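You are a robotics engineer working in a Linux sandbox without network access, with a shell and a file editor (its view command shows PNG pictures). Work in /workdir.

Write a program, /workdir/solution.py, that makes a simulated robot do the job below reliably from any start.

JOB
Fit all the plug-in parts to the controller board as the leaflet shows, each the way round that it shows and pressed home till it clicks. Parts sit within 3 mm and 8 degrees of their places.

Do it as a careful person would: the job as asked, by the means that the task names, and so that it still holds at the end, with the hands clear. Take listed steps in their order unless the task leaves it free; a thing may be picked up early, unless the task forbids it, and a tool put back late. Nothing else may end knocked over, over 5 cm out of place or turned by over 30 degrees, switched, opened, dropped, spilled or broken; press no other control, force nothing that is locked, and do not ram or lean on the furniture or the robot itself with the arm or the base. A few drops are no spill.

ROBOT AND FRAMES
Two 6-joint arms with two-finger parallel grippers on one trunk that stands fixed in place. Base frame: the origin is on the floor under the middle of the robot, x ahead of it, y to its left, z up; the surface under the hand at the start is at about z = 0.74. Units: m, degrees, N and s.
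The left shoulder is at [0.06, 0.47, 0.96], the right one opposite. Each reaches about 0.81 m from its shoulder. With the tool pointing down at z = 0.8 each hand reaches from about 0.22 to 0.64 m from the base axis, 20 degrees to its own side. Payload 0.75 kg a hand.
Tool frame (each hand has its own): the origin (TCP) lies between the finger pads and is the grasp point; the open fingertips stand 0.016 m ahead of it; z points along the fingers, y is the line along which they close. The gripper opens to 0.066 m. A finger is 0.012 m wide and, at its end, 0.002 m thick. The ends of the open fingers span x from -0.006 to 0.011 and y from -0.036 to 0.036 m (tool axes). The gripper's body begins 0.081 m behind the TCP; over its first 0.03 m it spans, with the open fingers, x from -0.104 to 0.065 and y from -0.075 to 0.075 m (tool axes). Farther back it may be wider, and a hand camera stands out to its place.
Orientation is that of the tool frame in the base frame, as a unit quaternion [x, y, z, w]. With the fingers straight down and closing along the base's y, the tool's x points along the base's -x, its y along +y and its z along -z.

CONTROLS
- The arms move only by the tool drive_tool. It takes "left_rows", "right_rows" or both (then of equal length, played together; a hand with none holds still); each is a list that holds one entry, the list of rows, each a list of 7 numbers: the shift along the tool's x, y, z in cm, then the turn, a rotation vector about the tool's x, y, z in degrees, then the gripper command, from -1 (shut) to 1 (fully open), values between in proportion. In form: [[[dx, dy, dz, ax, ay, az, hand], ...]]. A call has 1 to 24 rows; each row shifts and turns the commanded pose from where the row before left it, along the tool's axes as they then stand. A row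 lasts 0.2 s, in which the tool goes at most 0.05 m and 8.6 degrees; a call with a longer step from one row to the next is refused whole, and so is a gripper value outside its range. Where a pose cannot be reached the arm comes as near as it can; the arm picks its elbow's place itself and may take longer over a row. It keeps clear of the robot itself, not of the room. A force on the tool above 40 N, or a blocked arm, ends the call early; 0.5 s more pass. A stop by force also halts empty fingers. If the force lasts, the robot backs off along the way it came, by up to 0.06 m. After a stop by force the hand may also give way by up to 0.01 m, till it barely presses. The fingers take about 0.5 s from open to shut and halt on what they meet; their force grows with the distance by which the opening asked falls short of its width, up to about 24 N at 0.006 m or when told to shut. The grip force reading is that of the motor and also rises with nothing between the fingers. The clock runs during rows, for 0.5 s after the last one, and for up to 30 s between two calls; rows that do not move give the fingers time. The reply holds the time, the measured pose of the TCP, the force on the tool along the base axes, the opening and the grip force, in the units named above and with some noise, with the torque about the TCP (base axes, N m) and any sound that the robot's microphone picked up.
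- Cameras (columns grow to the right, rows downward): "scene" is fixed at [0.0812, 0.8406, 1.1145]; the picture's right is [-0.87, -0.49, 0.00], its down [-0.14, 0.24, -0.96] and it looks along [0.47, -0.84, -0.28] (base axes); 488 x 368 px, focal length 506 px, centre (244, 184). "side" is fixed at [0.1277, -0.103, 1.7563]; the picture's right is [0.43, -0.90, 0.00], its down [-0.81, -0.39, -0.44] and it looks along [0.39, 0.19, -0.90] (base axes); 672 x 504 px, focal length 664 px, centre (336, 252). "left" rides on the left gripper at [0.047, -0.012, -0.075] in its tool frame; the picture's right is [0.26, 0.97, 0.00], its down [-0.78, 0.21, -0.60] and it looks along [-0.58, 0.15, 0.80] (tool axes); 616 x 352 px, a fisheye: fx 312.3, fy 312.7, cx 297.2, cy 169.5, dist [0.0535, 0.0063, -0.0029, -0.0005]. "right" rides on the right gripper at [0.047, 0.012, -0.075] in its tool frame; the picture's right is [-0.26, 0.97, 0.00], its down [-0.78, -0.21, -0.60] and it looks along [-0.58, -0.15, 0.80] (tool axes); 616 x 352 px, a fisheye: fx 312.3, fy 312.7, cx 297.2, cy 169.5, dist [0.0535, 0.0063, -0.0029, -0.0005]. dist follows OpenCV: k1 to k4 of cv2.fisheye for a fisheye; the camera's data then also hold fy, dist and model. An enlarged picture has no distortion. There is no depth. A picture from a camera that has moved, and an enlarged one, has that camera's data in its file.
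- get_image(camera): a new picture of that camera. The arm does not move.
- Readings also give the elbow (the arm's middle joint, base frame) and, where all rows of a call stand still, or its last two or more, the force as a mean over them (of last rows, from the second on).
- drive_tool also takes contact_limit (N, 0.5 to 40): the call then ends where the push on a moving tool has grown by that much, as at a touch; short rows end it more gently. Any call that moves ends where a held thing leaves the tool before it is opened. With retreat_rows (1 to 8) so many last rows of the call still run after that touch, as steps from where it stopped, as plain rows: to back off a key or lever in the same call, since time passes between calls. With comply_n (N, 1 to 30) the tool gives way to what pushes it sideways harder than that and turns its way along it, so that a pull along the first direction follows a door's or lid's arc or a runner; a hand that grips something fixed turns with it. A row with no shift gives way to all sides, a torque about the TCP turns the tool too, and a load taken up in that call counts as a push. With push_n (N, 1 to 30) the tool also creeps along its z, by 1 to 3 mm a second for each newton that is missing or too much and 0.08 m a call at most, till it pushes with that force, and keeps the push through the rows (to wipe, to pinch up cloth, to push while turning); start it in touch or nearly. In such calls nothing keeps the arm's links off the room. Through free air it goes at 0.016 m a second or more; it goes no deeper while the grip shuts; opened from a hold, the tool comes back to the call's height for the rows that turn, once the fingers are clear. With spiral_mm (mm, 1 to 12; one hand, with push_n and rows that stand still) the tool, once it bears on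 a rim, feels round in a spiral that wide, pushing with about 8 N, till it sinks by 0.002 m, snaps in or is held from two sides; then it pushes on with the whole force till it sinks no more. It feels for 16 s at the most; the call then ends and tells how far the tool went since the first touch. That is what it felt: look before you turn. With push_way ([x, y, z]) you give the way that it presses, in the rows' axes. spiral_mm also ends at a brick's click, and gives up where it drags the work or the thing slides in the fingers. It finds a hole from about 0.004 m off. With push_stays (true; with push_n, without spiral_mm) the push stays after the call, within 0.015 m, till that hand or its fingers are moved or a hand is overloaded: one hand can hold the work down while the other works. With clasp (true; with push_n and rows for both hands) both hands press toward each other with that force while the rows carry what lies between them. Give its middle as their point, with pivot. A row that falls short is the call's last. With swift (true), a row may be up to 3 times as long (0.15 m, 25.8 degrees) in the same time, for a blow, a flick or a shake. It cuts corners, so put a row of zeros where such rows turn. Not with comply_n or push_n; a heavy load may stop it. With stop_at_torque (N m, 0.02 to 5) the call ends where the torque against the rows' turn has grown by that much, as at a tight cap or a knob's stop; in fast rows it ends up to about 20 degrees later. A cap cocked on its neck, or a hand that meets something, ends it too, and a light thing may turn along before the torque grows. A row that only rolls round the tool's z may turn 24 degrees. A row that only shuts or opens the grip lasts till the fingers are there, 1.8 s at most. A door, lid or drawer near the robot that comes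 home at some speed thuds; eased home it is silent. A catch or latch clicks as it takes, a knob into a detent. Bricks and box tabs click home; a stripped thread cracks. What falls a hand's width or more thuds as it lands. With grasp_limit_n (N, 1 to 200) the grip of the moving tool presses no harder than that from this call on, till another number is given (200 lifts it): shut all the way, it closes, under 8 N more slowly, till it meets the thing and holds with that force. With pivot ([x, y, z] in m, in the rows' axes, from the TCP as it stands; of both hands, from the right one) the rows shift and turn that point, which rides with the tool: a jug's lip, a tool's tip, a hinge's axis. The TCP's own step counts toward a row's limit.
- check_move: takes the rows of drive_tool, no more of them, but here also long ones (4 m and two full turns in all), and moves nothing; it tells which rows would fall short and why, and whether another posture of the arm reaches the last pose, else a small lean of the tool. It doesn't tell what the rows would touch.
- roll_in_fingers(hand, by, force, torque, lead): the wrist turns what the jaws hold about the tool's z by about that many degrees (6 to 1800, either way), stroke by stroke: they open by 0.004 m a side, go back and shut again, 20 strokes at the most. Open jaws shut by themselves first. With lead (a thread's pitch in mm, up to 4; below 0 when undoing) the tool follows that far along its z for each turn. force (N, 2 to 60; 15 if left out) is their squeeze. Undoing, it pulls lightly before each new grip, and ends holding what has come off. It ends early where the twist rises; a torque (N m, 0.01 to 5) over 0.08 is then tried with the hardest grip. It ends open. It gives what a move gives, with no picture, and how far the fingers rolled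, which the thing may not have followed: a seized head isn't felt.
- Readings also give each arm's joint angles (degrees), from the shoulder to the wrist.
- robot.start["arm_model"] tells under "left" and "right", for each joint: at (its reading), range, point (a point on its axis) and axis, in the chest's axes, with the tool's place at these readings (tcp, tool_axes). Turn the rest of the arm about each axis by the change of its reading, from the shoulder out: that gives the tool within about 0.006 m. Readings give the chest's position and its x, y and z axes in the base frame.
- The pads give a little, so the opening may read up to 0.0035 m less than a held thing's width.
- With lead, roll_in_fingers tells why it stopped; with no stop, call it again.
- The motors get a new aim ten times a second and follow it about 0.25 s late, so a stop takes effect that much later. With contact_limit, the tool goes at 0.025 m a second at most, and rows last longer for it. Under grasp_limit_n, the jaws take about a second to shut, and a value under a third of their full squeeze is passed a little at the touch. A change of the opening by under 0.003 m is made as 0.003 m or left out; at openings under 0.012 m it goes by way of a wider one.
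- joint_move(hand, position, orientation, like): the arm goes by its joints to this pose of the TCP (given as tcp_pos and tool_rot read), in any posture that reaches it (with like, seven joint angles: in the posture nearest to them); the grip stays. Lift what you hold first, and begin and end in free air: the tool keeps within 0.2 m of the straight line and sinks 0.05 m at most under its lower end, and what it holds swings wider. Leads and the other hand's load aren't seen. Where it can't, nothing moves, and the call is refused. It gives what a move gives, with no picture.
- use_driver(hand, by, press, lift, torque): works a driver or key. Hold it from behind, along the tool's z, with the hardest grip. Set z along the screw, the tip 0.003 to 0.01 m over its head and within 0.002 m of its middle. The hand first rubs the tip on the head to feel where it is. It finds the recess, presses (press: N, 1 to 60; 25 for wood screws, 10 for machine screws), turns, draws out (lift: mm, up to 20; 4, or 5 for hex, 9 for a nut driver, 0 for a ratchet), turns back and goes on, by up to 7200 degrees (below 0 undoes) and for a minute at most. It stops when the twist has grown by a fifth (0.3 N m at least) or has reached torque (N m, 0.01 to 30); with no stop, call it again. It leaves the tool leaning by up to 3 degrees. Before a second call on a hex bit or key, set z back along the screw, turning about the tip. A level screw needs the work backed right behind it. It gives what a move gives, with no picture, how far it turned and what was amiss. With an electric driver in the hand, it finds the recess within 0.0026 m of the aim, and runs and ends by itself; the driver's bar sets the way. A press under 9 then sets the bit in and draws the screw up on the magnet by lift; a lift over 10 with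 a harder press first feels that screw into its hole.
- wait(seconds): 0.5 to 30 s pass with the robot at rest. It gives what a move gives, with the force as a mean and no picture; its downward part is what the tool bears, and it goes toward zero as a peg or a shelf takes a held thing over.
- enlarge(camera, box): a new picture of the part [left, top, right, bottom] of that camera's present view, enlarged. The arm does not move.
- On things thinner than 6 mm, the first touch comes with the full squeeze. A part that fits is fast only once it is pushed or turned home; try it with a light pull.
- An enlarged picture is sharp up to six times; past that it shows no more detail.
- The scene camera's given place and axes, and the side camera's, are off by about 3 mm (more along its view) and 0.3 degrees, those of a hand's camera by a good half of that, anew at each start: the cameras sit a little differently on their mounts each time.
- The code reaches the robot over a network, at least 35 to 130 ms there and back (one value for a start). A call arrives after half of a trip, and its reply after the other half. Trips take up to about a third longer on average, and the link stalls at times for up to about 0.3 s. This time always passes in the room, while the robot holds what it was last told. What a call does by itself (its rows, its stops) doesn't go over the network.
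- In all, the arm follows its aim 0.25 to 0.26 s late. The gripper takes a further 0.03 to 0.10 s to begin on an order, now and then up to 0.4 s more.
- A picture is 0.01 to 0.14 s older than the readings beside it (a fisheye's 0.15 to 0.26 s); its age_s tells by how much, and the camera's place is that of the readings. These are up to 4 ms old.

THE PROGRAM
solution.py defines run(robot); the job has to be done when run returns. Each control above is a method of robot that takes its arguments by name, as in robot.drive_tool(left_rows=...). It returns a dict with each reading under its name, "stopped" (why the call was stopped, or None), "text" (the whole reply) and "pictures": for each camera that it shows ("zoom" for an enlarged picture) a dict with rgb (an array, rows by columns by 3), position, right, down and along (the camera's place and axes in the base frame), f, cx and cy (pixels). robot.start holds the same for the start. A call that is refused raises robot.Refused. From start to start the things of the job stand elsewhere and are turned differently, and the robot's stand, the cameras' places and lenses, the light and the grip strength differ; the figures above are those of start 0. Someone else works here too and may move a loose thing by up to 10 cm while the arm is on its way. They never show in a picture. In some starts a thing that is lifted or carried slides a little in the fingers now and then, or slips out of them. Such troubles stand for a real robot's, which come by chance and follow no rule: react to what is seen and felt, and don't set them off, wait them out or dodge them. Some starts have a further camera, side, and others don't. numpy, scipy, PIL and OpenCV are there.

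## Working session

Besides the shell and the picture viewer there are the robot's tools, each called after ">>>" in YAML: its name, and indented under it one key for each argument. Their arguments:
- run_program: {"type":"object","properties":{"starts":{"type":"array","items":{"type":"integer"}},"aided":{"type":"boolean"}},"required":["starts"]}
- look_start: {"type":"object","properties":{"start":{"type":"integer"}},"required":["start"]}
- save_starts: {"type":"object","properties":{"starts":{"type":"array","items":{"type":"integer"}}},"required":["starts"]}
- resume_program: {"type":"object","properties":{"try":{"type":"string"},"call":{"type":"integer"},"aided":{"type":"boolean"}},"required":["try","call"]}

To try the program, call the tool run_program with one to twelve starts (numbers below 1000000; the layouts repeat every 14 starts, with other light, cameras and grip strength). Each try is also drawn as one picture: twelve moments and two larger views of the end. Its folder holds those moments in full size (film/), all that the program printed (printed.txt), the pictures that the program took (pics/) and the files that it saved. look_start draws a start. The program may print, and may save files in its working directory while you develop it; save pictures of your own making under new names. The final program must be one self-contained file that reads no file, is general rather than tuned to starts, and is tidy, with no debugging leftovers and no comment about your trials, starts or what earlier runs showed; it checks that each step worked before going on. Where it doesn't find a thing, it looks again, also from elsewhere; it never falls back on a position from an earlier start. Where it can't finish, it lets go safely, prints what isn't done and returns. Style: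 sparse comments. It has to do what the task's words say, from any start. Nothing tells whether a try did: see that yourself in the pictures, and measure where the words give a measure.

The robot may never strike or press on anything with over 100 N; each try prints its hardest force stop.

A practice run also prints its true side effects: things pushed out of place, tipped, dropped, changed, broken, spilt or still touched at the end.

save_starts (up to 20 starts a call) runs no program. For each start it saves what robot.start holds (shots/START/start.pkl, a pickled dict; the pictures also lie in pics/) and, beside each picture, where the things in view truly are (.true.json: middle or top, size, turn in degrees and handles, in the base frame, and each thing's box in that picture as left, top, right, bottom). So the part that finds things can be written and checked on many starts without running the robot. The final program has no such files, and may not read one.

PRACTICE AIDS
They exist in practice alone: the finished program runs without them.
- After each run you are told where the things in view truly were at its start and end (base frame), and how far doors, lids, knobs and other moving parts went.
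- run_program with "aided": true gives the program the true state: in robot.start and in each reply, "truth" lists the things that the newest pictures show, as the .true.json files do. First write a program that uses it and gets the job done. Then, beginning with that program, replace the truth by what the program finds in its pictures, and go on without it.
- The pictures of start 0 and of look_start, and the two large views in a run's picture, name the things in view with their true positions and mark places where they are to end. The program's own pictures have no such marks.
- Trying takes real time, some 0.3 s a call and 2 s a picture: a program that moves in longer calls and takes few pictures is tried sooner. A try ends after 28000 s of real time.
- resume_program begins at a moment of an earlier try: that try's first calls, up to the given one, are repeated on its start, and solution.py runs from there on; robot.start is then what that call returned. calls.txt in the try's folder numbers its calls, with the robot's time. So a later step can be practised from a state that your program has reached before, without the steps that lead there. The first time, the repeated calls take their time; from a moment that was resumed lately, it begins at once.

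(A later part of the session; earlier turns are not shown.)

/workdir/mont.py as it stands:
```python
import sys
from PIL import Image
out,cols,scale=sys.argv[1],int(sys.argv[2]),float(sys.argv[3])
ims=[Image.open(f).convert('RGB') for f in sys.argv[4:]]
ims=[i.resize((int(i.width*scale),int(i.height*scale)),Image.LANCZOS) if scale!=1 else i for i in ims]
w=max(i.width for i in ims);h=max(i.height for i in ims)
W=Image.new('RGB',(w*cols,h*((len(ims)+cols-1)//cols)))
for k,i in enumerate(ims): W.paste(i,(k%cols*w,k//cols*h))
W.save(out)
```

View /workdir/tmp/a.png

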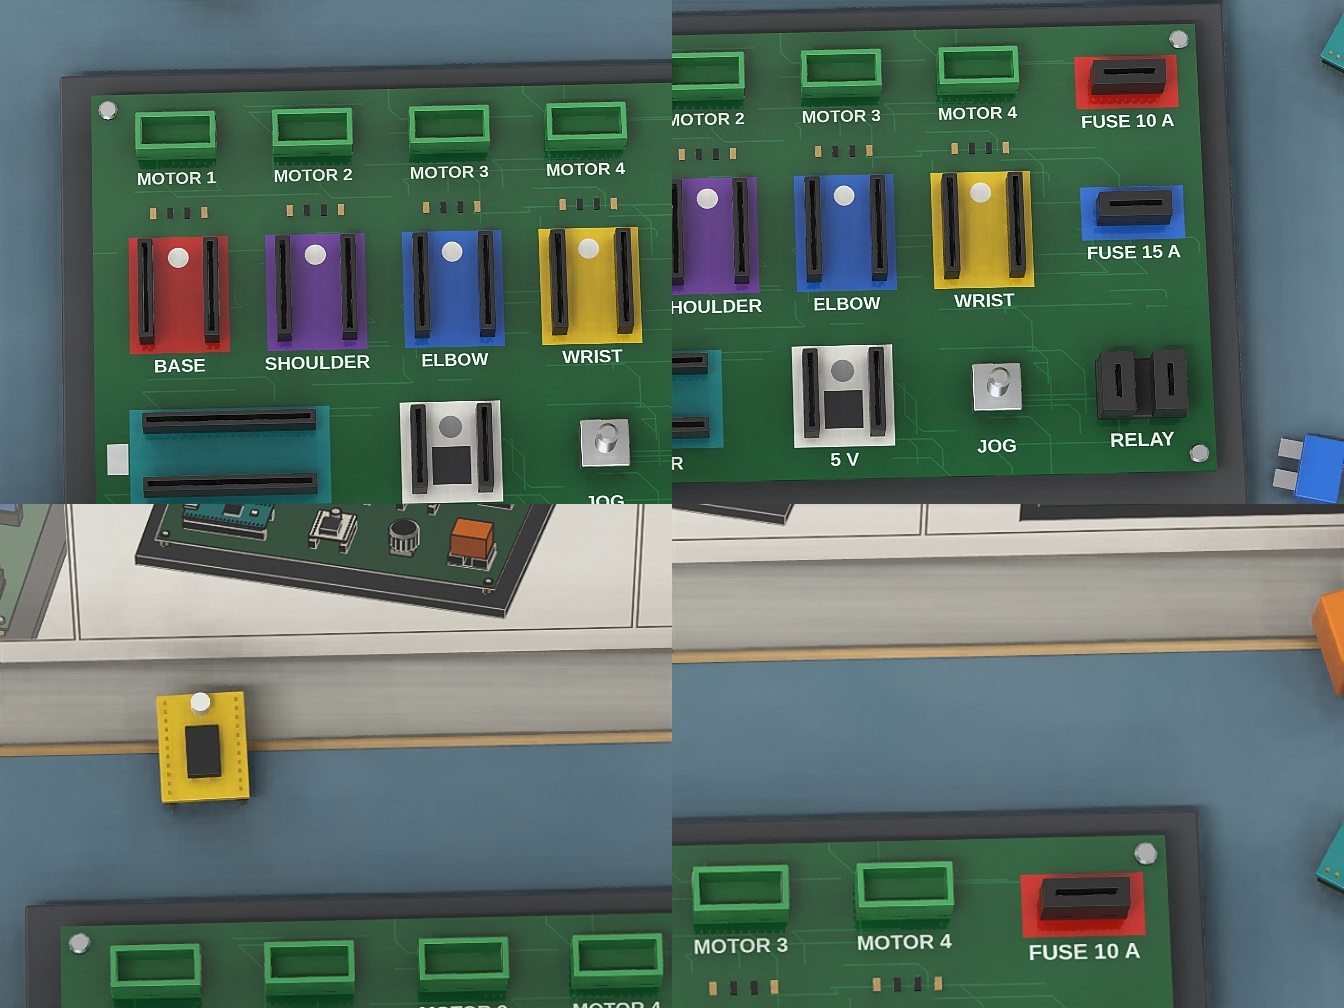

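View /workdir/tmp/b.png

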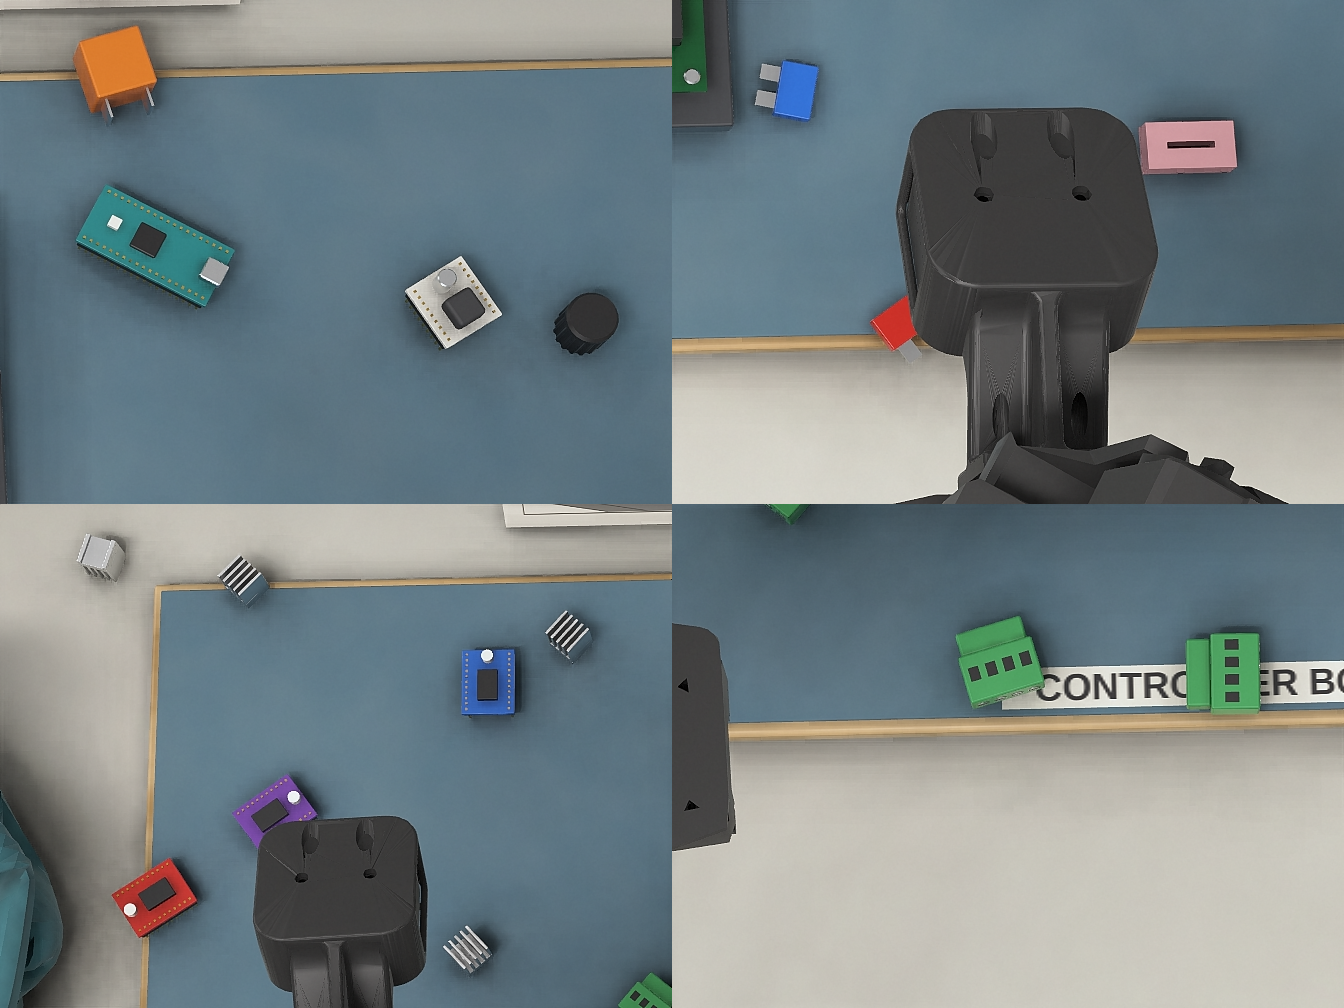

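```bash
cd /workdir; python3 -c "
import pickle, numpy as np
np.set_printoptions(precision=4,suppress=True)
for i in range(14):
    s=pickle.load(open(f'shots/{i}/start.pkl','rb'))
    m=s['arm_model']
    print(i,s['chest position'],m['left']['point'][1],m['right']['point'][1],s['left_tcp_pos'],s['right_tcp_pos'])
    print('    ',{c:(p['rgb'].shape[:2],p['f'],p['cx'],p['cy'],np.round(p['position'],2).tolist()) for c,p in s['pictures'].items()})
    P=np.array(m['left']['point']); t=np.array(m['left']['tcp'])
    print('    ',np.linalg.norm(P[3]-P[1]),np.linalg.norm(P[5]-P[3]),np.linalg.norm(t-P[5]), s['left']['dist'])
"
```

```text
0 [0.0001, -0.0001, 0.96] [0.06, 0.47, 0.0] [0.06, -0.47, 0.0] [0.3895, 0.2779, 1.0088] [0.3452, -0.0706, 1.0294]
     {'scene': ((368, 488), 505.5, 244.0, 184.0, [0.08, 0.84, 1.11]), 'right': ((352, 616), 312.3, 297.2, 169.5, [0.3, -0.06, 1.1]), 'left': ((352, 616), 312.3, 297.2, 169.5, [0.34, 0.26, 1.08]), 'side': ((504, 672), 664.3, 336.0, 252.0, [0.13, -0.1, 1.76])}Traceback (most recent call last):
  File "<string>", line 10, in <module>
    print('    ',np.linalg.norm(P[3]-P[1]),np.linalg.norm(P[5]-P[3]),np.linalg.norm(t-P[5]), s['left']['dist'])
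                                                                                             ~^^^^^^^^
KeyError: 'left'
```

>>> save_starts:
  starts: [14,15,16,17,18,19,20,21,22,23,24,25,26,27,100,101,102,103,104,105]

```text
shots/14: start.pkl, pics/000_scene.true.json, pics/000_right.true.json, pics/000_left.true.json, pics/000_side.true.json
shots/15: start.pkl, pics/000_scene.true.json, pics/000_right.true.json, pics/000_left.true.json, pics/000_side.true.json
shots/16: start.pkl, pics/000_scene.true.json, pics/000_right.true.json, pics/000_left.true.json, pics/000_side.true.json
shots/17: start.pkl, pics/000_scene.true.json, pics/000_right.true.json, pics/000_left.true.json, pics/000_side.true.json
shots/18: start.pkl, pics/000_scene.true.json, pics/000_right.true.json, pics/000_left.true.json, pics/000_side.true.json
shots/19: start.pkl, pics/000_scene.true.json, pics/000_right.true.json, pics/000_left.true.json, pics/000_side.true.json
shots/20: start.pkl, pics/000_scene.true.json, pics/000_right.true.json, pics/000_left.true.json, pics/000_side.true.json
shots/21: start.pkl, pics/000_scene.true.json, pics/000_right.true.json, pics/000_left.true.json, pics/000_side.true.json
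shots/22: start.pkl, pics/000_scene.true.json, pics/000_right.true.json, pics/000_left.true.json, pics/000_side.true.json
shots/23: start.pkl, pics/000_scene.true.json, pics/000_right.true.json, pics/000_left.true.json, pics/000_side.true.json
shots/24: start.pkl, pics/000_scene.true.json, pics/000_right.true.json, pics/000_left.true.json, pics/000_side.true.json
shots/25: start.pkl, pics/000_scene.true.json, pics/000_right.true.json, pics/000_left.true.json, pics/000_side.true.json
shots/26: start.pkl, pics/000_scene.true.json, pics/000_right.true.json, pics/000_left.true.json, pics/000_side.true.json
shots/27: start.pkl, pics/000_scene.true.json, pics/000_right.true.json, pics/000_left.true.json, pics/000_side.true.json
shots/100: start.pkl, pics/000_scene.true.json, pics/000_right.true.json, pics/000_left.true.json, pics/000_side.true.json
shots/101: start.pkl, pics/000_scene.true.json, pics/000_right.true.json, pics/000_left.true.json, pics/000_side.true.json
shots/102: start.pkl, pics/000_scene.true.json, pics/000_right.true.json, pics/000_left.true.json, pics/000_side.true.json
shots/103: start.pkl, pics/000_scene.true.json, pics/000_right.true.json, pics/000_left.true.json, pics/000_side.true.json
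shots/104: start.pkl, pics/000_scene.true.json, pics/000_right.true.json, pics/000_left.true.json, pics/000_side.true.json
shots/105: start.pkl, pics/000_scene.true.json, pics/000_right.true.json, pics/000_left.true.json, pics/000_side.true.json
```

```bash
cd /workdir; python3 -c "
import pickle, numpy as np, json
np.set_printoptions(precision=4,suppress=True)
for i in list(range(28))+list(range(100,106)):
    s=pickle.load(open(f'shots/{i}/start.pkl','rb'))
    m=s['arm_model']
    t=json.load(open(f'shots/{i}/pics/000_side.true.json')) if 'side' in s['pictures'] else json.load(open(f'shots/{i}/pics/000_scene.true.json'))
    b=t['things'][0]
    print(i,s['chest position'],m['left']['point'][1],b['centre'],b['yaw'],t['things'][1]['centre'],[(c[:2],p['rgb'].shape[:2],p['f'],np.round(p['position'],2).tolist() if c[0]=='s' else '') for c,p in s['pictures'].items() if c!='right'])
"; python3 mont.py tmp/a.png 4 0.68 shots/{1,2,3,4,5,6,7,8,9,10,11,12}/pics/000_scene.png
```

```text
0 [0.0001, -0.0001, 0.96] [0.06, 0.47, 0.0] [0.559, 0.03, 0.772] -90.0 [0.631, 0.382, 0.759] [('sc', (368, 488), 505.5, [0.08, 0.84, 1.11]), ('le', (352, 616), 312.3, ''), ('si', (504, 672), 664.3, [0.13, -0.1, 1.76])]
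1 [0.0002, 0.0001, 0.9599] [0.06, 0.47, 0.0] [0.562, 0.027, 0.772] -90.0 [0.711, 0.335, 0.747] [('sc', (368, 488), 454.3, [0.27, 0.89, 1.25]), ('le', (352, 616), 312.3, ''), ('si', (504, 672), 692.4, [0.16, -0.37, 2.07])]
2 [-0.0001, 0.0, 0.9599] [0.06, 0.47, 0.0] [0.559, 0.03, 0.772] -90.0 [0.536, 0.391, 0.759] [('sc', (368, 488), 487.0, [0.11, 0.91, 1.13]), ('le', (352, 616), 312.3, ''), ('si', (504, 672), 676.3, [0.25, 0.07, 1.84])]
3 [0.0002, -0.0001, 0.96] [0.06, 0.47, 0.0] [0.559, 0.03, 0.772] -90.0 [0.574, 0.295, 0.759] [('sc', (368, 488), 480.3, [0.2, 0.87, 1.29]), ('le', (352, 616), 312.3, ''), ('si', (504, 672), 642.7, [0.28, -0.1, 1.82])]
4 [-0.0001, 0.0001, 0.9602] [0.06, 0.47, 0.0] [0.576, 0.007, 0.772] -176.0 [0.64, 0.38, 0.759] [('sc', (368, 488), 492.8, [0.1, 0.76, 1.28]), ('le', (352, 616), 312.3, ''), ('si', (504, 672), 686.4, [0.71, 0.14, 1.76])]
5 [0.0, -0.0, 0.9598] [0.06, 0.47, 0.0] [0.522, 0.015, 0.772] 18.0 [0.635, 0.303, 0.759] [('sc', (368, 488), 473.8, [0.23, 0.88, 1.1]), ('le', (352, 616), 312.3, ''), ('si', (504, 672), 692.4, [0.16, -0.08, 1.75])]
6 [0.0004, 0.0001, 0.9599] [0.06, 0.47, 0.0] [0.503, 0.009, 0.772] 148.0 [0.565, 0.285, 0.759] [('sc', (368, 488), 478.9, [0.2, 0.93, 1.11]), ('le', (352, 616), 312.3, ''), ('si', (504, 672), 636.8, [0.25, -0.04, 1.82])]
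7 [-0.0, -0.0, 0.9601] [0.06, 0.47, 0.0] [0.559, 0.03, 0.772] -90.0 [0.658, 0.39, 0.759] [('sc', (368, 488), 505.5, [-0.06, 0.73, 1.22]), ('le', (352, 616), 312.3, ''), ('si', (504, 672), 692.4, [0.28, -0.06, 1.84])]
8 [0.0001, 0.0002, 0.9601] [0.06, 0.47, 0.0] [0.537, 0.021, 0.772] 133.0 [0.732, 0.37, 0.747] [('sc', (368, 488), 445.5, [0.23, 0.84, 1.27]), ('le', (352, 616), 312.3, ''), ('si', (504, 672), 618.2, [0.77, -0.15, 1.79])]
9 [-0.0001, -0.0, 0.9601] [0.06, 0.47, 0.0] [0.576, 0.049, 0.772] -178.0 [0.575, 0.305, 0.759] [('sc', (368, 488), 452.6, [0.3, 0.87, 1.28]), ('le', (352, 616), 312.3, ''), ('si', (504, 672), 620.5, [0.25, -0.05, 1.78])]
10 [0.0, -0.0, 0.9599] [0.06, 0.47, 0.0] [0.559, 0.03, 0.772] -90.0 [0.677, 0.281, 0.759] [('sc', (368, 488), 505.5, [0.22, 0.83, 1.15]), ('le', (352, 616), 312.3, ''), ('si', (504, 672), 644.5, [0.29, 0.07, 1.77])]
11 [0.0001, 0.0, 0.9599] [0.06, 0.47, 0.0] [0.577, 0.017, 0.772] 3.0 [0.727, 0.351, 0.747] [('sc', (368, 488), 455.5, [0.04, 0.78, 1.27]), ('le', (352, 616), 312.3, ''), ('si', (504, 672), 598.7, [0.28, 0.15, 1.82])]
12 [-0.0001, -0.0001, 0.96] [0.06, 0.47, 0.0] [0.55, -0.009, 0.772] 173.0 [0.708, 0.264, 0.747] [('sc', (368, 488), 450.0, [0.1, 0.82, 1.08]), ('le', (352, 616), 312.3, ''), ('si', (504, 672), 642.0, [0.29, -0.14, 1.79])]
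13 [0.0, 0.0, 0.96] [0.06, 0.47, 0.0] [0.559, 0.03, 0.772] -90.0 [0.533, 0.394, 0.759] [('sc', (368, 488), 505.5, [0.04, 0.82, 1.23]), ('le', (352, 616), 312.3, ''), ('si', (504, 672), 605.4, [0.66, 0.16, 1.82])]
14 [0.0001, 0.0002, 0.96] [0.06, 0.47, 0.0] [0.559, 0.03, 0.772] -90.0 [0.631, 0.382, 0.759] [('sc', (368, 488), 505.5, [0.04, 0.82, 1.1]), ('le', (352, 616), 312.3, ''), ('si', (504, 672), 656.8, [0.23, -0.23, 1.76])]
15 [0.0, 0.0, 0.9602] [0.06, 0.47, 0.0] [0.562, 0.027, 0.772] -90.0 [0.711, 0.335, 0.747] [('sc', (368, 488), 505.5, [0.01, 0.83, 1.13]), ('le', (352, 616), 312.3, ''), ('si', (504, 672), 596.3, [0.23, -0.1, 1.79])]
16 [0.0001, 0.0001, 0.9599] [0.06, 0.47, 0.0] [0.559, 0.03, 0.772] -90.0 [0.536, 0.391, 0.759] [('sc', (368, 488), 490.9, [0.17, 0.92, 1.17]), ('le', (352, 616), 312.3, ''), ('si', (504, 672), 692.4, [0.25, -0.17, 1.81])]
17 [0.0, -0.0, 0.96] [0.06, 0.47, 0.0] [0.559, 0.03, 0.772] -90.0 [0.574, 0.295, 0.759] [('sc', (368, 488), 452.7, [0.31, 0.91, 1.27]), ('le', (352, 616), 312.3, ''), ('si', (504, 672), 619.1, [0.72, 0.03, 1.81])]
18 [-0.0, -0.0002, 0.9599] [0.06, 0.47, 0.0] [0.576, 0.007, 0.772] -176.0 [0.64, 0.38, 0.759] [('sc', (368, 488), 496.4, [0.27, 0.87, 1.16]), ('le', (352, 616), 312.3, ''), ('si', (504, 672), 561.2, [0.3, -0.22, 1.75])]
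19 [-0.0001, 0.0, 0.96] [0.06, 0.47, 0.0] [0.522, 0.015, 0.772] 18.0 [0.635, 0.303, 0.759] [('sc', (368, 488), 484.0, [0.12, 0.82, 1.16]), ('le', (352, 616), 312.3, ''), ('si', (504, 672), 587.1, [0.29, -0.2, 1.75])]
20 [0.0001, -0.0002, 0.9599] [0.06, 0.47, 0.0] [0.503, 0.009, 0.772] 148.0 [0.565, 0.285, 0.759] [('sc', (368, 488), 505.5, [-0.0, 0.83, 1.18]), ('le', (352, 616), 312.3, ''), ('si', (504, 672), 692.4, [0.23, 0.22, 1.81])]
21 [-0.0001, 0.0001, 0.9602] [0.06, 0.47, 0.0] [0.559, 0.03, 0.772] -90.0 [0.658, 0.39, 0.759] [('sc', (368, 488), 471.6, [-0.05, 0.74, 1.24]), ('le', (352, 616), 312.3, ''), ('si', (504, 672), 692.4, [0.15, -0.01, 1.81])]
22 [-0.0, 0.0001, 0.96] [0.06, 0.47, 0.0] [0.537, 0.021, 0.772] 133.0 [0.732, 0.369, 0.747] [('sc', (368, 488), 505.5, [0.02, 0.78, 1.18]), ('le', (352, 616), 312.3, ''), ('si', (504, 672), 678.4, [0.71, 0.02, 1.82])]
23 [-0.0, 0.0001, 0.96] [0.06, 0.47, 0.0] [0.576, 0.049, 0.772] -178.0 [0.575, 0.305, 0.759] [('sc', (368, 488), 505.5, [0.12, 0.83, 1.22]), ('le', (352, 616), 312.3, ''), ('si', (504, 672), 497.8, [0.53, -0.0, 1.81])]
24 [-0.0, 0.0, 0.9601] [0.06, 0.47, 0.0] [0.559, 0.03, 0.772] -90.0 [0.677, 0.281, 0.759] [('sc', (368, 488), 505.5, [0.07, 0.76, 1.19]), ('le', (352, 616), 312.3, ''), ('si', (504, 672), 674.9, [0.22, -0.07, 1.75])]
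25 [-0.0, -0.0001, 0.9598] [0.06, 0.47, 0.0] [0.577, 0.017, 0.772] 3.0 [0.727, 0.351, 0.747] [('sc', (368, 488), 468.4, [0.06, 0.86, 1.07]), ('le', (352, 616), 312.3, ''), ('si', (504, 672), 691.1, [0.12, 0.05, 1.78])]
26 [-0.0001, -0.0, 0.9599] [0.06, 0.47, 0.0] [0.55, -0.009, 0.772] 173.0 [0.708, 0.265, 0.747] [('sc', (368, 488), 461.5, [0.07, 0.75, 1.27]), ('le', (352, 616), 312.3, ''), ('si', (504, 672), 617.9, [0.22, -0.17, 1.76])]
27 [0.0, -0.0, 0.9599] [0.06, 0.47, 0.0] [0.559, 0.03, 0.772] -90.0 [0.533, 0.394, 0.759] [('sc', (368, 488), 505.5, [-0.05, 0.76, 1.24]), ('le', (352, 616), 312.3, ''), ('si', (504, 672), 599.7, [0.25, -0.13, 1.8])]
100 [-0.0, -0.0, 0.9602] [0.06, 0.47, 0.0] [0.559, 0.03, 0.772] -90.0 [0.536, 0.391, 0.759] [('sc', (368, 488), 488.6, [0.09, 0.9, 1.15]), ('le', (352, 616), 312.3, ''), ('si', (504, 672), 638.8, [0.28, 0.24, 1.82])]
101 [-0.0001, -0.0, 0.96] [0.06, 0.47, 0.0] [0.559, 0.03, 0.772] -90.0 [0.574, 0.295, 0.759] [('sc', (368, 488), 501.2, [0.09, 0.89, 1.1]), ('le', (352, 616), 312.3, ''), ('si', (504, 672), 640.8, [0.23, -0.14, 1.8])]
102 [0.0002, -0.0, 0.9598] [0.06, 0.47, 0.0] [0.576, 0.007, 0.772] -176.0 [0.64, 0.38, 0.759] [('sc', (368, 488), 445.9, [-0.21, -0.52, 1.18]), ('le', (352, 616), 312.3, ''), ('si', (504, 672), 692.4, [0.26, 0.09, 1.92])]
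103 [-0.0, 0.0001, 0.96] [0.06, 0.47, 0.0] [0.522, 0.015, 0.772] 18.0 [0.635, 0.303, 0.759] [('sc', (368, 488), 505.5, [0.1, 0.83, 1.11]), ('le', (352, 616), 312.3, ''), ('si', (504, 672), 602.6, [0.31, -0.15, 1.77])]
104 [0.0001, -0.0001, 0.96] [0.06, 0.47, 0.0] [0.503, 0.009, 0.772] 148.0 [0.565, 0.285, 0.759] [('sc', (368, 488), 476.5, [0.25, 0.93, 1.18]), ('le', (352, 616), 312.3, ''), ('si', (504, 672), 573.2, [0.53, 0.08, 1.84])]
105 [-0.0, 0.0, 0.9601] [0.06, 0.47, 0.0] [0.559, 0.03, 0.772] -90.0 [0.658, 0.39, 0.759] [('sc', (368, 488), 459.0, [0.21, 0.89, 1.13]), ('le', (352, 616), 312.3, ''), ('si', (504, 672), 692.4, [0.1, -0.1, 1.78])]
```

View /workdir/tmp/a.png

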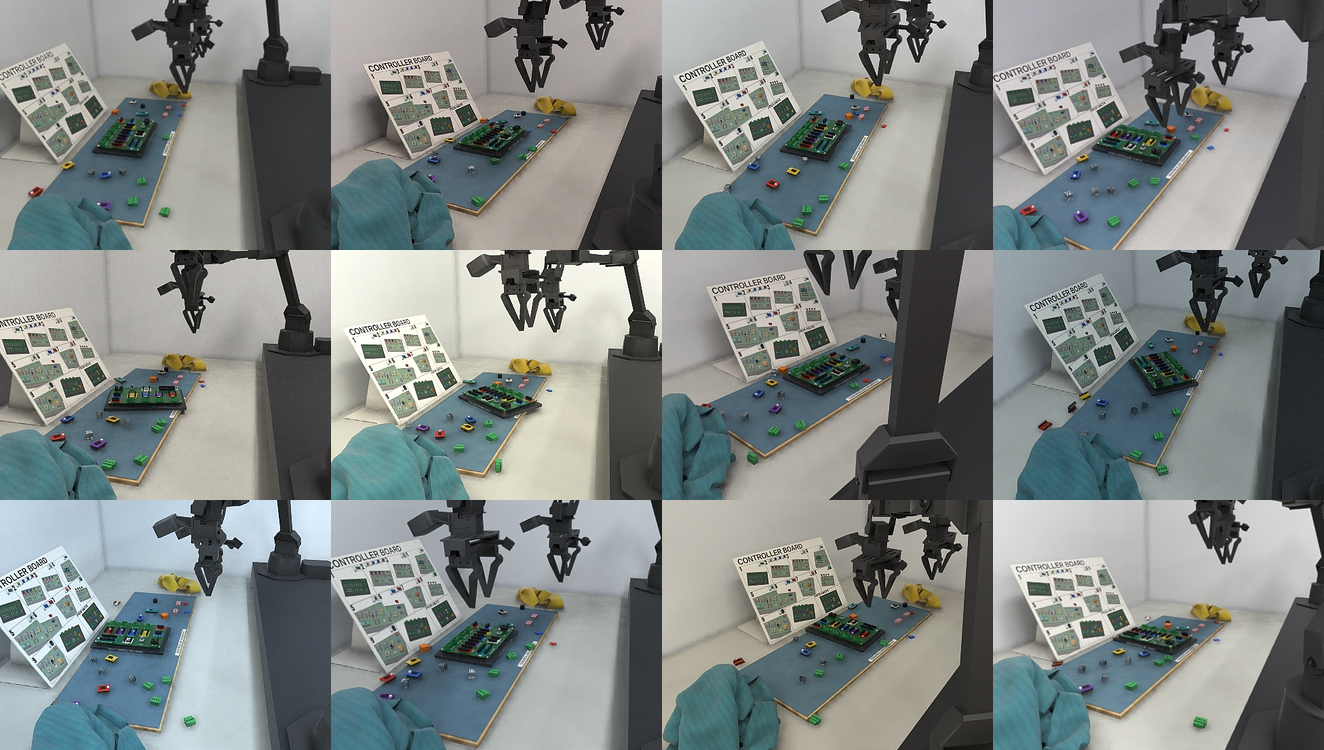

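```bash
cd /workdir; cat > solution.py <<'E'
import numpy as np, time, os
from scipy.spatial.transform import Rotation as Rot
np.set_printoptions(precision=4,suppress=True,linewidth=200)
def pose(r,h):
    return np.array(r[h+'_tcp_pos']), Rot.from_quat(r[h+'_tool_rot'])
def run(robot):
    print(os.getcwd(), os.cpu_count())
    def show(r,t0,h='left'):
        p,R=pose(r,h)
        print('%.2f'%(time.time()-t0), r['time'], p, (R*Rot.from_quat([0,1,0,0]).inv()).as_rotvec(degrees=True), r[h+'_ft_force'], r[h+'_joint angles'], r['stopped'], list(r['pictures']))
    for k in range(3):
        t0=time.time(); r=robot.drive_tool(left_rows=[[[0,0,0,0,0,0,1]]]); show(r,t0)
    print(r['text']); print(r.keys())
    t0=time.time(); r=robot.drive_tool(left_rows=[[[0,0,2,0,0,0,1]]*6]); show(r,t0)
    for k in range(2):
        t0=time.time(); r=robot.drive_tool(left_rows=[[[0,0,0,0,0,0,1]]]); show(r,t0)
    for d in ([-0.1,0,0],[0.1,0,0],[0,0.1,0],[0,-0.1,0],[0,0,0.1],[0,0,-0.1]):
        print(d)
        for k in range(8):
            t0=time.time(); r=robot.drive_tool(left_rows=[[d+[0,0,0,1]]]); show(r,t0)
    t0=time.time(); r=robot.get_image(camera='left'); print(time.time()-t0, r['text'], r.keys())
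    t0=time.time(); r=robot.enlarge(camera='left',box=[0,0,616,352]); print(time.time()-t0, r['text'], {k:v for k,v in r['pictures']['zoom'].items() if k!='rgb'})
    t0=time.time(); r=robot.enlarge(camera='left',box=[200,20,400,140]); print(time.time()-t0, r['text'], {k:v for k,v in r['pictures']['zoom'].items() if k!='rgb'})
    t0=time.time(); r=robot.drive_tool(left_rows=[[[0,0,0,0,0,0,-1]]*3]); show(r,t0); print(r['text'])
    t0=time.time(); r=robot.get_image(camera='left'); print(time.time()-t0)
    t0=time.time(); r=robot.enlarge(camera='left',box=[200,20,400,140]); print(time.time()-t0)
    t0=time.time(); r=robot.check_move(left_rows=[[[-40,0,0,0,0,0,-1]]]); print(time.time()-t0, r)
    t0=time.time(); r=robot.wait(seconds=1); print(time.time()-t0, r['text'])
E
```

```text
(no output)
```

>>> run_program:
  starts: [0]

```text
start 0: the program ran to its end; ended at 51 s after 62 calls; force stops 0; side effects: none; picture: runs/005_start0/film.png
truly, at the start (base frame, m): controller board middle [0.559, 0.03, 0.772], turned -90.0 degrees; red driver module middle [0.631, 0.382, 0.759], turned 159.0 degrees; heat sink middle [0.547, 0.268, 0.76], turned 129.0 degrees; green terminal plug middle [0.445, 0.16, 0.758], turned -56.0 degrees; purple driver module middle [0.617, 0.273, 0.759], turned 42.0 degrees; heat sink middle [0.673, 0.327, 0.76], turned 122.0 degrees; green terminal plug middle [0.424, 0.044, 0.758], turned 131.0 degrees; blue driver module middle [0.513, 0.221, 0.759], turned -23.0 degrees; heat sink middle [0.611, 0.216, 0.76], turned 135.0 degrees; green terminal plug middle [0.442, 0.112, 0.758], turned 76.0 degrees; yellow driver module middle [0.673, 0.24, 0.759], turned 44.0 degrees; heat sink middle [0.643, 0.169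, 0.76], turned -150.0 degrees; green terminal plug middle [0.428, 0.276, 0.758], turned -90.0 degrees; teal processor module middle [0.614, -0.166, 0.759], turned 124.0 degrees; white regulator module middle [0.646, -0.303, 0.761], turned -125.0 degrees; orange relay middle [0.509, -0.191, 0.76], turned 132.0 degrees
truly, at the end (base frame, m): controller board middle [0.559, 0.03, 0.772], turned -90.0 degrees; red driver module middle [0.631, 0.382, 0.759], turned 159.0 degrees; heat sink middle [0.547, 0.268, 0.76], turned 129.0 degrees; green terminal plug middle [0.445, 0.16, 0.758], turned -56.0 degrees; purple driver module middle [0.617, 0.273, 0.759], turned 42.0 degrees; heat sink middle [0.673, 0.327, 0.76], turned 122.0 degrees; green terminal plug middle [0.424, 0.044, 0.758], turned 131.0 degrees; blue driver module middle [0.513, 0.221, 0.759], turned -23.0 degrees; heat sink middle [0.611, 0.216, 0.76], turned 135.0 degrees; green terminal plug middle [0.442, 0.112, 0.758], turned 76.0 degrees; yellow driver module middle [0.673, 0.24, 0.759], turned 44.0 degrees; heat sink middle [0.643, 0.169, 0.76], turned -150.0 degrees; green terminal plug middle [0.428, 0.276, 0.758], turned -90.0 degrees; teal processor module middle [0.614, -0.166, 0.759], turned 124.0 degrees; white regulator module middle [0.646, -0.303, 0.761], turned -125.0 degrees; orange relay middle [0.509, -0.191, 0.76], turned 132.0 degrees
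6.6, 'cy': 299.0, 'age_s': 0.231}
0.7261958122253418 2.79 times; it has an f, cx and cy of its own {'position': array([0.3418, 0.268 , 0.9618]), 'right': array([-0.2552,  0.9666,  0.0231]), 'down': array([0.7926, 0.1955, 0.5775]), 'along': array([ 0.5537,  0.1657, -0.816 ]), 'f': 872.1, 'cx': 298.6, 'cy': 579.4, 'age_s': 0.224}
0.97 48.7 [0.3867 0.2817 0.8856] [ 1.0312  1.6041 -0.1146] [0.0, -0.2, -1.0] [30.0, 13.1, 0.0, 107.6, 0.0, 61.2, 29.9] None []
time: 48.7
left_tcp_pos: [0.3867, 0.2817, 0.8856]
left_tool_rot: [0.001, 1.0, 0.009, -0.014]
left_ft_force: [0.0, -0.2, -1.0]
left_mean force: [-0.25, 0.32, -1.39]
left_torque: [0.0, -0.01, -0.02]
left_gripper_width: 0.0
left_finger_force: 17.1
left_joint angles: [30.0, 13.1, 0.0, 107.6, 0.0, 61.2, 29.9]
left_elbow: [0.1691, 0.407, 1.239]
right_tcp_pos: [0.3449, -0.0708, 1.0288]
right_tool_rot: [-0.003, 1.0, -0.01, -0.005]
right_ft_force: [0.7, 0.2, -0.2]
right_mean force: [-0.05, 0.3, 0.21]
right_torque: [-0.03, -0.02, -0.04]
right_gripper_width: 0.066
right_finger_force: 0.1
right_joint angles: [54.5, 28.9, 0.0, 54.5, -0.2, 97.9, 54.1]
right_elbow: [0.1741, -0.31, 1.194]
left joints allow a turn about the tool's z of: [200.0, -140.0]
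chest position: [0.0001, -0.0001, 0.96]
chest axes: [[1.0, 0.0, 0.0], [0.0, 1.0, 0.0], [0.0, 0.0, 1.0]]
0.841210126876831
0.72109055519104
0.201066255569458 {'stopped': None, 'text': 'left hand would fall short: row 1 (row 1: the arm is stretched; short by 0.173 m and 0.0 degrees; no clear posture reaches the last pose from here)', 'left hand would fall short': 'row 1 (row 1: the arm is stretched; short by 0.173 m and 0.0 degrees; no clear posture reaches the last pose from here)', 'pictures': {}}
0.8921191692352295 time: 50.8
left_tcp_pos: [0.387, 0.2815, 0.8861]
left_tool_rot: [0.001, 1.0, 0.008, -0.013]
left_ft_force: [0.2, -0.6, -0.9]
left_mean force: [-0.28, 0.2, -1.29]
left_torque: [0.0, 0.03, 0.0]
left_gripper_width: 0.0
left_finger_force: 17.8
left_joint angles: [30.0, 13.1, 0.0, 107.6, 0.0, 61.2, 29.9]
left_elbow: [0.1691, 0.407, 1.239]
right_tcp_pos: [0.3449, -0.0708, 1.0288]
right_tool_rot: [-0.003, 1.0, -0.01, -0.005]
right_ft_force: [0.3, 0.6, 0.3]
right_mean force: [0.21, 0.21, 0.2]
right_torque: [0.02, 0.0, 0.01]
right_gripper_width: 0.066
right_finger_force: 0.0
right_joint angles: [54.5, 28.8, 0.0, 54.5, -0.2, 97.9, 54.1]
right_elbow: [0.1741, -0.31, 1.194]
chest position: [0.0001, -0.0001, 0.96]
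chest axes: [[1.0, 0.0, 0.0], [0.0, 1.0, 0.0], [0.0, 0.0, 1.0]]
```

```bash
cd /workdir; d=$(ls -d runs/* | tail -1); cat $d/printed.txt; ls $d/pics
```

```text
/workdir/runs/005_start0 2
0.50 0.8 [0.3895 0.278  1.0088] [ 0.5729  1.0313 -0.1146] [-0.9, 0.3, -1.0] [30.3, 5.7, 0.0, 92.8, 0.0, 82.8, 30.1] None []
0.43 1.6 [0.3895 0.2779 1.0089] [ 0.5729  1.0313 -0.1146] [-2.3, 0.8, -0.5] [30.3, 5.7, 0.0, 92.8, 0.0, 82.8, 30.1] None []
0.48 2.5 [0.3895 0.2779 1.0089] [ 0.5729  1.0313 -0.1146] [-0.9, 0.2, 0.0] [30.3, 5.7, 0.0, 92.8, 0.0, 82.8, 30.1] None []
time: 2.5
left_tcp_pos: [0.3895, 0.2779, 1.0089]
left_tool_rot: [0.001, 1.0, 0.005, -0.009]
left_ft_force: [-0.9, 0.2, 0.0]
left_mean force: [-1.12, 0.16, -0.31]
left_torque: [-0.04, -0.05, -0.03]
left_gripper_width: 0.066
left_finger_force: 0.0
left_joint angles: [30.3, 5.7, 0.0, 92.8, 0.0, 82.8, 30.1]
left_elbow: [0.137, 0.425, 1.2529]
right_tcp_pos: [0.3456, -0.0704, 1.0293]
right_tool_rot: [-0.004, 1.0, -0.009, -0.005]
right_ft_force: [1.7, 2.7, 1.2]
right_mean force: [1.8, 3.05, 1.69]
right_torque: [0.02, 0.05, 0.02]
right_gripper_width: 0.066
right_finger_force: 0.0
right_joint angles: [54.5, 29.0, 0.0, 54.2, -0.1, 98.0, 54.1]
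right_elbow: [0.1751, -0.3093, 1.194]
left joints allow a turn about the tool's z of: [200.0, -140.0]
chest position: [0.0001, -0.0001, 0.96]
chest axes: [[1.0, 0.0, 0.0], [0.0, 1.0, 0.0], [0.0, 0.0, 1.0]]
dict_keys(['stopped', 'text', 'time', 'left_tcp_pos', 'left_tool_rot', 'left_ft_force', 'left_mean force', 'left_torque', 'left_gripper_width', 'left_finger_force', 'left_joint angles', 'left_elbow', 'right_tcp_pos', 'right_tool_rot', 'right_ft_force', 'right_mean force', 'right_torque', 'right_gripper_width', 'right_finger_force', 'right_joint angles', 'right_elbow', "left joints allow a turn about the tool's z of", 'chest position', 'chest axes', 'pictures'])
1.04 4.4 [0.3899 0.2776 0.8944] [ 0.3438  0.4584 -0.1146] [0.3, -0.1, 1.0] [30.3, 12.3, 0.0, 106.8, 0.0, 61.4, 30.1] None []
0.47 5.2 [0.3901 0.2775 0.8933] [ 0.3438  0.4584 -0.1146] [0.3, -1.2, 1.2] [30.3, 12.4, 0.0, 106.9, 0.0, 61.3, 30.1] None []
0.64 6.1 [0.39   0.2775 0.8932] [ 0.3438  0.4584 -0.1146] [-0.3, 0.1, 1.5] [30.3, 12.4, 0.0, 106.9, 0.0, 61.3, 30.1] None []
[-0.1, 0, 0]
0.50 6.9 [0.39   0.2775 0.8929] [ 0.3438  0.573  -0.1146] [0.4, -0.3, 1.0] [30.3, 12.5, 0.0, 106.9, 0.0, 61.3, 30.1] None []
0.48 7.8 [0.3896 0.2776 0.8923] [ 0.3438  0.6875 -0.1146] [-0.1, 0.1, 1.0] [30.3, 12.6, 0.0, 106.9, 0.0, 61.3, 30.1] None []
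0.54 8.7 [0.3894 0.278  0.8911] [ 0.4584  0.8021 -0.1146] [-3.9, 0.4, 0.1] [30.3, 12.8, 0.0, 106.9, 0.0, 61.3, 30.1] None []
0.44 9.6 [0.3895 0.2777 0.8897] [ 0.5729  1.0313 -0.2292] [-4.5, 1.3, -0.4] [30.3, 13.0, 0.0, 106.9, 0.0, 61.3, 30.0] None []
0.47 10.4 [0.3897 0.2777 0.8897] [ 0.5729  1.0313 -0.2292] [-3.9, 1.7, -0.5] [30.2, 13.0, 0.0, 106.8, 0.0, 61.3, 30.0] None []
0.66 11.2 [0.3906 0.2784 0.8896] [ 0.5729  1.0313 -0.2292] [-2.8, 1.9, 0.2] [30.1, 13.1, 0.0, 106.7, 0.0, 61.4, 29.9] None []
0.47 12.1 [0.3921 0.278  0.8893] [ 0.5729  1.0313 -0.2292] [-3.2, 1.9, 0.1] [30.0, 13.4, 0.0, 106.4, 0.0, 61.4, 29.8] None []
0.47 12.9 [0.3935 0.2776 0.8901] [ 0.5729  1.0313 -0.2292] [-3.7, 1.5, -0.6] [30.0, 13.5, 0.0, 106.0, 0.0, 61.7, 29.7] None []
[0.1, 0, 0]
0.45 13.8 [0.3936 0.2776 0.8901] [ 0.5729  1.0313 -0.2292] [-2.4, 1.3, 0.5] [30.0, 13.6, 0.0, 106.0, 0.0, 61.7, 29.7] None []
0.50 14.6 [0.3937 0.2776 0.8901] [ 0.5729  1.0313 -0.2292] [-1.3, -0.1, 0.8] [30.0, 13.6, 0.0, 106.0, 0.0, 61.7, 29.7] None []
0.48 15.5 [0.3939 0.2775 0.8901] [ 0.4584  0.9167 -0.2292] [0.5, -0.9, 0.1] [30.0, 13.6, 0.0, 106.0, 0.0, 61.6, 29.7] None []
0.73 16.3 [0.3935 0.2778 0.8892] [ 0.5729  1.0313 -0.2292] [2.7, -1.3, 0.1] [30.0, 13.6, 0.0, 106.1, 0.0, 61.5, 29.7] None []
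0.49 17.1 [0.3917 0.2786 0.8878] [ 0.6875  1.1459 -0.2292] [2.5, -0.6, 0.0] [30.0, 13.6, 0.0, 106.4, 0.0, 61.4, 29.7] None []
0.55 18.0 [0.3912 0.2793 0.887 ] [ 0.8021  1.2604 -0.2292] [3.6, -2.2, 0.1] [30.0, 13.6, 0.0, 106.7, 0.0, 61.3, 29.7] None []
0.50 18.8 [0.3909 0.2795 0.8868] [ 0.8021  1.2604 -0.2292] [3.9, -1.7, -0.1] [30.0, 13.5, 0.0, 106.8, 0.0, 61.3, 29.7] None []
0.53 19.7 [0.3892 0.2802 0.8864] [ 0.9167  1.4896 -0.1146] [4.2, -2.1, -0.5] [30.0, 13.4, 0.0, 107.1, 0.0, 61.3, 29.8] None []
[0, 0.1, 0]
0.51 20.5 [0.3892 0.2802 0.8864] [ 0.8021  1.375  -0.1146] [3.6, -1.9, -0.3] [30.0, 13.4, 0.0, 107.1, 0.0, 61.2, 29.8] None []
0.65 21.4 [0.3885 0.2806 0.8859] [ 0.9167  1.4896 -0.1146] [3.9, -2.0, -1.4] [30.0, 13.3, 0.0, 107.3, 0.0, 61.2, 29.8] None []
0.47 22.2 [0.3883 0.2808 0.8856] [ 0.9167  1.4896 -0.1146] [4.1, -2.7, -0.6] [30.0, 13.3, 0.0, 107.4, 0.0, 61.1, 29.8] None []
0.46 23.0 [0.3881 0.281  0.8862] [ 0.8021  1.375  -0.1146] [3.9, -2.2, -1.5] [30.0, 13.1, 0.0, 107.5, 0.0, 61.1, 29.8] None []
0.45 23.9 [0.3876 0.2812 0.8861] [ 0.8021  1.4896 -0.1146] [4.0, -2.9, -0.6] [30.0, 13.1, 0.0, 107.5, 0.0, 61.1, 29.7] None []
0.47 24.7 [0.3882 0.2822 0.8861] [ 0.8021  1.4896 -0.2292] [3.0, -2.7, -1.0] [29.8, 13.1, 0.0, 107.6, 0.0, 61.1, 29.5] None []
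0.49 25.6 [0.3881 0.2839 0.8861] [ 0.8021  1.4896 -0.2292] [4.0, -1.8, -0.5] [29.6, 13.0, 0.0, 107.8, 0.0, 61.0, 29.3] None []
0.75 26.4 [0.3881 0.2846 0.8858] [ 0.8021  1.4896 -0.2292] [3.2, -2.3, -1.9] [29.4, 12.9, 0.0, 107.8, 0.0, 61.0, 29.2] None []
[0, -0.1, 0]
0.53 27.2 [0.388  0.2848 0.8864] [ 0.8021  1.375  -0.2292] [3.3, -1.6, -0.8] [29.4, 12.8, 0.0, 107.9, 0.0, 61.0, 29.2] None []
0.52 28.1 [0.388  0.2848 0.8864] [ 0.8021  1.375  -0.2292] [2.2, -1.2, -0.2] [29.4, 12.8, 0.0, 107.9, 0.0, 61.0, 29.2] None []
0.53 28.9 [0.3879 0.2848 0.8865] [ 0.8021  1.375  -0.2292] [1.6, -0.9, -0.3] [29.4, 12.7, 0.0, 107.9, 0.0, 61.0, 29.2] None []
0.55 29.8 [0.3878 0.2849 0.8865] [ 0.8021  1.375  -0.2292] [0.9, -0.5, -1.2] [29.4, 12.7, 0.0, 107.9, 0.0, 61.0, 29.2] None []
0.52 30.6 [0.3876 0.2849 0.8866] [ 0.8021  1.4896 -0.1146] [-0.9, 0.7, -0.7] [29.4, 12.7, 0.0, 107.9, 0.0, 61.1, 29.3] None []
0.69 31.4 [0.387  0.284  0.8869] [0.8021 1.4896 0.    ] [0.1, -0.1, -0.6] [29.6, 12.7, 0.0, 107.9, 0.0, 61.1, 29.5] None []
0.51 32.3 [0.3871 0.2839 0.8871] [0.8021 1.4896 0.    ] [-0.7, 0.6, -0.8] [29.6, 12.7, 0.0, 107.9, 0.0, 61.1, 29.5] None []
0.48 33.1 [0.3865 0.2823 0.8872] [0.8021 1.375  0.    ] [-2.3, 1.9, -0.5] [29.9, 12.7, 0.0, 107.9, 0.0, 61.1, 29.8] None []
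[0, 0, 0.1]
0.49 34.0 [0.3866 0.2822 0.8873] [0.8021 1.375  0.    ] [-1.9, 1.5, -0.2] [29.9, 12.7, 0.0, 107.8, 0.0, 61.1, 29.8] None []
0.50 34.8 [0.3872 0.2819 0.8873] [0.6875 1.2604 0.    ] [-2.1, 2.0, -0.2] [29.9, 12.7, 0.0, 107.8, 0.0, 61.0, 29.8] None []
0.51 35.6 [0.3879 0.2816 0.8874] [0.5729 1.1459 0.    ] [-1.3, 1.5, 0.6] [29.9, 12.7, 0.0, 107.8, 0.0, 60.8, 29.8] None []
0.76 36.5 [0.3884 0.2812 0.8874] [0.5729 1.0313 0.    ] [-2.8, 2.3, 0.7] [29.9, 12.7, 0.0, 107.8, 0.0, 60.6, 29.8] None []
0.50 37.3 [0.3888 0.2808 0.887 ] [0.4584 0.8021 0.    ] [-1.1, 2.4, 0.8] [29.9, 12.8, 0.0, 107.8, 0.0, 60.4, 29.8] None []
0.46 38.2 [0.3891 0.2806 0.8865] [0.4584 0.8021 0.    ] [-0.2, 1.2, -0.6] [29.9, 12.9, 0.0, 107.8, 0.0, 60.3, 29.8] None []
0.49 39.0 [0.3898 0.2803 0.8855] [0.3438 0.6875 0.    ] [-0.6, 1.7, -0.1] [29.9, 13.0, 0.0, 107.8, 0.0, 60.1, 29.8] None []
0.48 39.8 [0.3903 0.28   0.8851] [0.3438 0.573  0.    ] [-0.7, 0.0, 0.9] [29.9, 13.1, 0.0, 107.8, 0.0, 59.9, 29.8] None []
[0, 0, -0.1]
0.46 40.7 [0.3902 0.2799 0.885 ] [0.3438 0.573  0.    ] [-0.7, 0.7, 0.8] [29.9, 13.1, 0.0, 107.8, 0.0, 59.9, 29.8] None []
0.78 41.5 [0.3898 0.2799 0.8847] [0.3438 0.6875 0.    ] [-0.5, 0.3, 0.8] [29.9, 13.1, 0.0, 107.8, 0.0, 59.9, 29.8] None []
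0.47 42.4 [0.3893 0.2801 0.8847] [0.4584 0.8021 0.    ] [-0.2, 0.6, 0.3] [29.9, 13.1, 0.0, 107.8, 0.0, 60.1, 29.8] None []
0.48 43.2 [0.3886 0.2806 0.8849] [0.5729 1.0313 0.    ] [-0.4, 1.3, -0.2] [29.9, 13.1, 0.0, 107.8, 0.0, 60.3, 29.8] None []
0.47 44.0 [0.3881 0.2808 0.8849] [ 0.6875  1.2604 -0.1146] [-1.5, -0.1, 0.0] [29.9, 13.1, 0.0, 107.8, 0.0, 60.5, 29.8] None []
0.43 44.9 [0.3876 0.2811 0.885 ] [ 0.8021  1.2604 -0.1146] [-0.4, 0.6, -1.0] [30.0, 13.1, 0.0, 107.8, 0.0, 60.7, 29.8] None []
0.50 45.8 [0.3871 0.2813 0.8851] [ 0.8021  1.375  -0.1146] [-0.2, 1.2, -1.2] [30.0, 13.1, 0.0, 107.7, 0.0, 60.9, 29.8] None []
0.76 46.6 [0.3865 0.2817 0.8852] [ 0.9167  1.6041 -0.1146] [-1.4, 1.5, -1.4] [30.0, 13.1, 0.0, 107.7, 0.0, 61.1, 29.8] None []
1.1117184162139893 taken dict_keys(['stopped', 'text', 'taken', 'pictures'])
0.9843018054962158 0.62 times; it has an f, cx and cy of its own {'position': array([0.3418, 0.268 , 0.9617]), 'right': array([-0.2552,  0.9666,  0.0232]), 'down': array([0.7926, 0.1955, 0.5775]), 'along': array([ 0.5536,  0.1658, -0.816 ]), 'f': 192.5, 'cx': 286.6, 'cy': 299.0, 'age_s': 0.231}
0.7261958122253418 2.79 times; it has an f, cx and cy of its own {'position': array([0.3418, 0.268 , 0.9618]), 'right': array([-0.2552,  0.9666,  0.0231]), 'down': array([0.7926, 0.1955, 0.5775]), 'along': array([ 0.5537,  0.1657, -0.816 ]), 'f': 872.1, 'cx': 298.6, 'cy': 579.4, 'age_s': 0.224}
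0.97 48.7 [0.3867 0.2817 0.8856] [ 1.0312  1.6041 -0.1146] [0.0, -0.2, -1.0] [30.0, 13.1, 0.0, 107.6, 0.0, 61.2, 29.9] None []
time: 48.7
left_tcp_pos: [0.3867, 0.2817, 0.8856]
left_tool_rot: [0.001, 1.0, 0.009, -0.014]
left_ft_force: [0.0, -0.2, -1.0]
left_mean force: [-0.25, 0.32, -1.39]
left_torque: [0.0, -0.01, -0.02]
left_gripper_width: 0.0
left_finger_force: 17.1
left_joint angles: [30.0, 13.1, 0.0, 107.6, 0.0, 61.2, 29.9]
left_elbow: [0.1691, 0.407, 1.239]
right_tcp_pos: [0.3449, -0.0708, 1.0288]
right_tool_rot: [-0.003, 1.0, -0.01, -0.005]
right_ft_force: [0.7, 0.2, -0.2]
right_mean force: [-0.05, 0.3, 0.21]
right_torque: [-0.03, -0.02, -0.04]
right_gripper_width: 0.066
right_finger_force: 0.1
right_joint angles: [54.5, 28.9, 0.0, 54.5, -0.2, 97.9, 54.1]
right_elbow: [0.1741, -0.31, 1.194]
left joints allow a turn about the tool's z of: [200.0, -140.0]
chest position: [0.0001, -0.0001, 0.96]
chest axes: [[1.0, 0.0, 0.0], [0.0, 1.0, 0.0], [0.0, 0.0, 1.0]]
0.841210126876831
0.72109055519104
0.201066255569458 {'stopped': None, 'text': 'left hand would fall short: row 1 (row 1: the arm is stretched; short by 0.173 m and 0.0 degrees; no clear posture reaches the last pose from here)', 'left hand would fall short': 'row 1 (row 1: the arm is stretched; short by 0.173 m and 0.0 degrees; no clear posture reaches the last pose from here)', 'pictures': {}}
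0.8921191692352295 time: 50.8
left_tcp_pos: [0.387, 0.2815, 0.8861]
left_tool_rot: [0.001, 1.0, 0.008, -0.013]
left_ft_force: [0.2, -0.6, -0.9]
left_mean force: [-0.28, 0.2, -1.29]
left_torque: [0.0, 0.03, 0.0]
left_gripper_width: 0.0
left_finger_force: 17.8
left_joint angles: [30.0, 13.1, 0.0, 107.6, 0.0, 61.2, 29.9]
left_elbow: [0.1691, 0.407, 1.239]
right_tcp_pos: [0.3449, -0.0708, 1.0288]
right_tool_rot: [-0.003, 1.0, -0.01, -0.005]
right_ft_force: [0.3, 0.6, 0.3]
right_mean force: [0.21, 0.21, 0.2]
right_torque: [0.02, 0.0, 0.01]
right_gripper_width: 0.066
right_finger_force: 0.0
right_joint angles: [54.5, 28.8, 0.0, 54.5, -0.2, 97.9, 54.1]
right_elbow: [0.1741, -0.31, 1.194]
chest position: [0.0001, -0.0001, 0.96]
chest axes: [[1.0, 0.0, 0.0], [0.0, 1.0, 0.0], [0.0, 0.0, 1.0]]
000_left.json
000_left.png
000_right.json
000_right.png
000_scene.json
000_scene.png
000_side.json
000_side.png
064_left.json
064_left.png
065_zoom.json
065_zoom.png
066_zoom.json
066_zoom.png
068_left.json
068_left.png
069_zoom.json
069_zoom.png
```

```bash
cd /workdir; d=runs/005_start0/pics; python3 mont.py tmp/a.png 2 1 $d/064_left.png $d/065_zoom.png $d/068_left.png $d/069_zoom.png
```

```text
(no output)
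```

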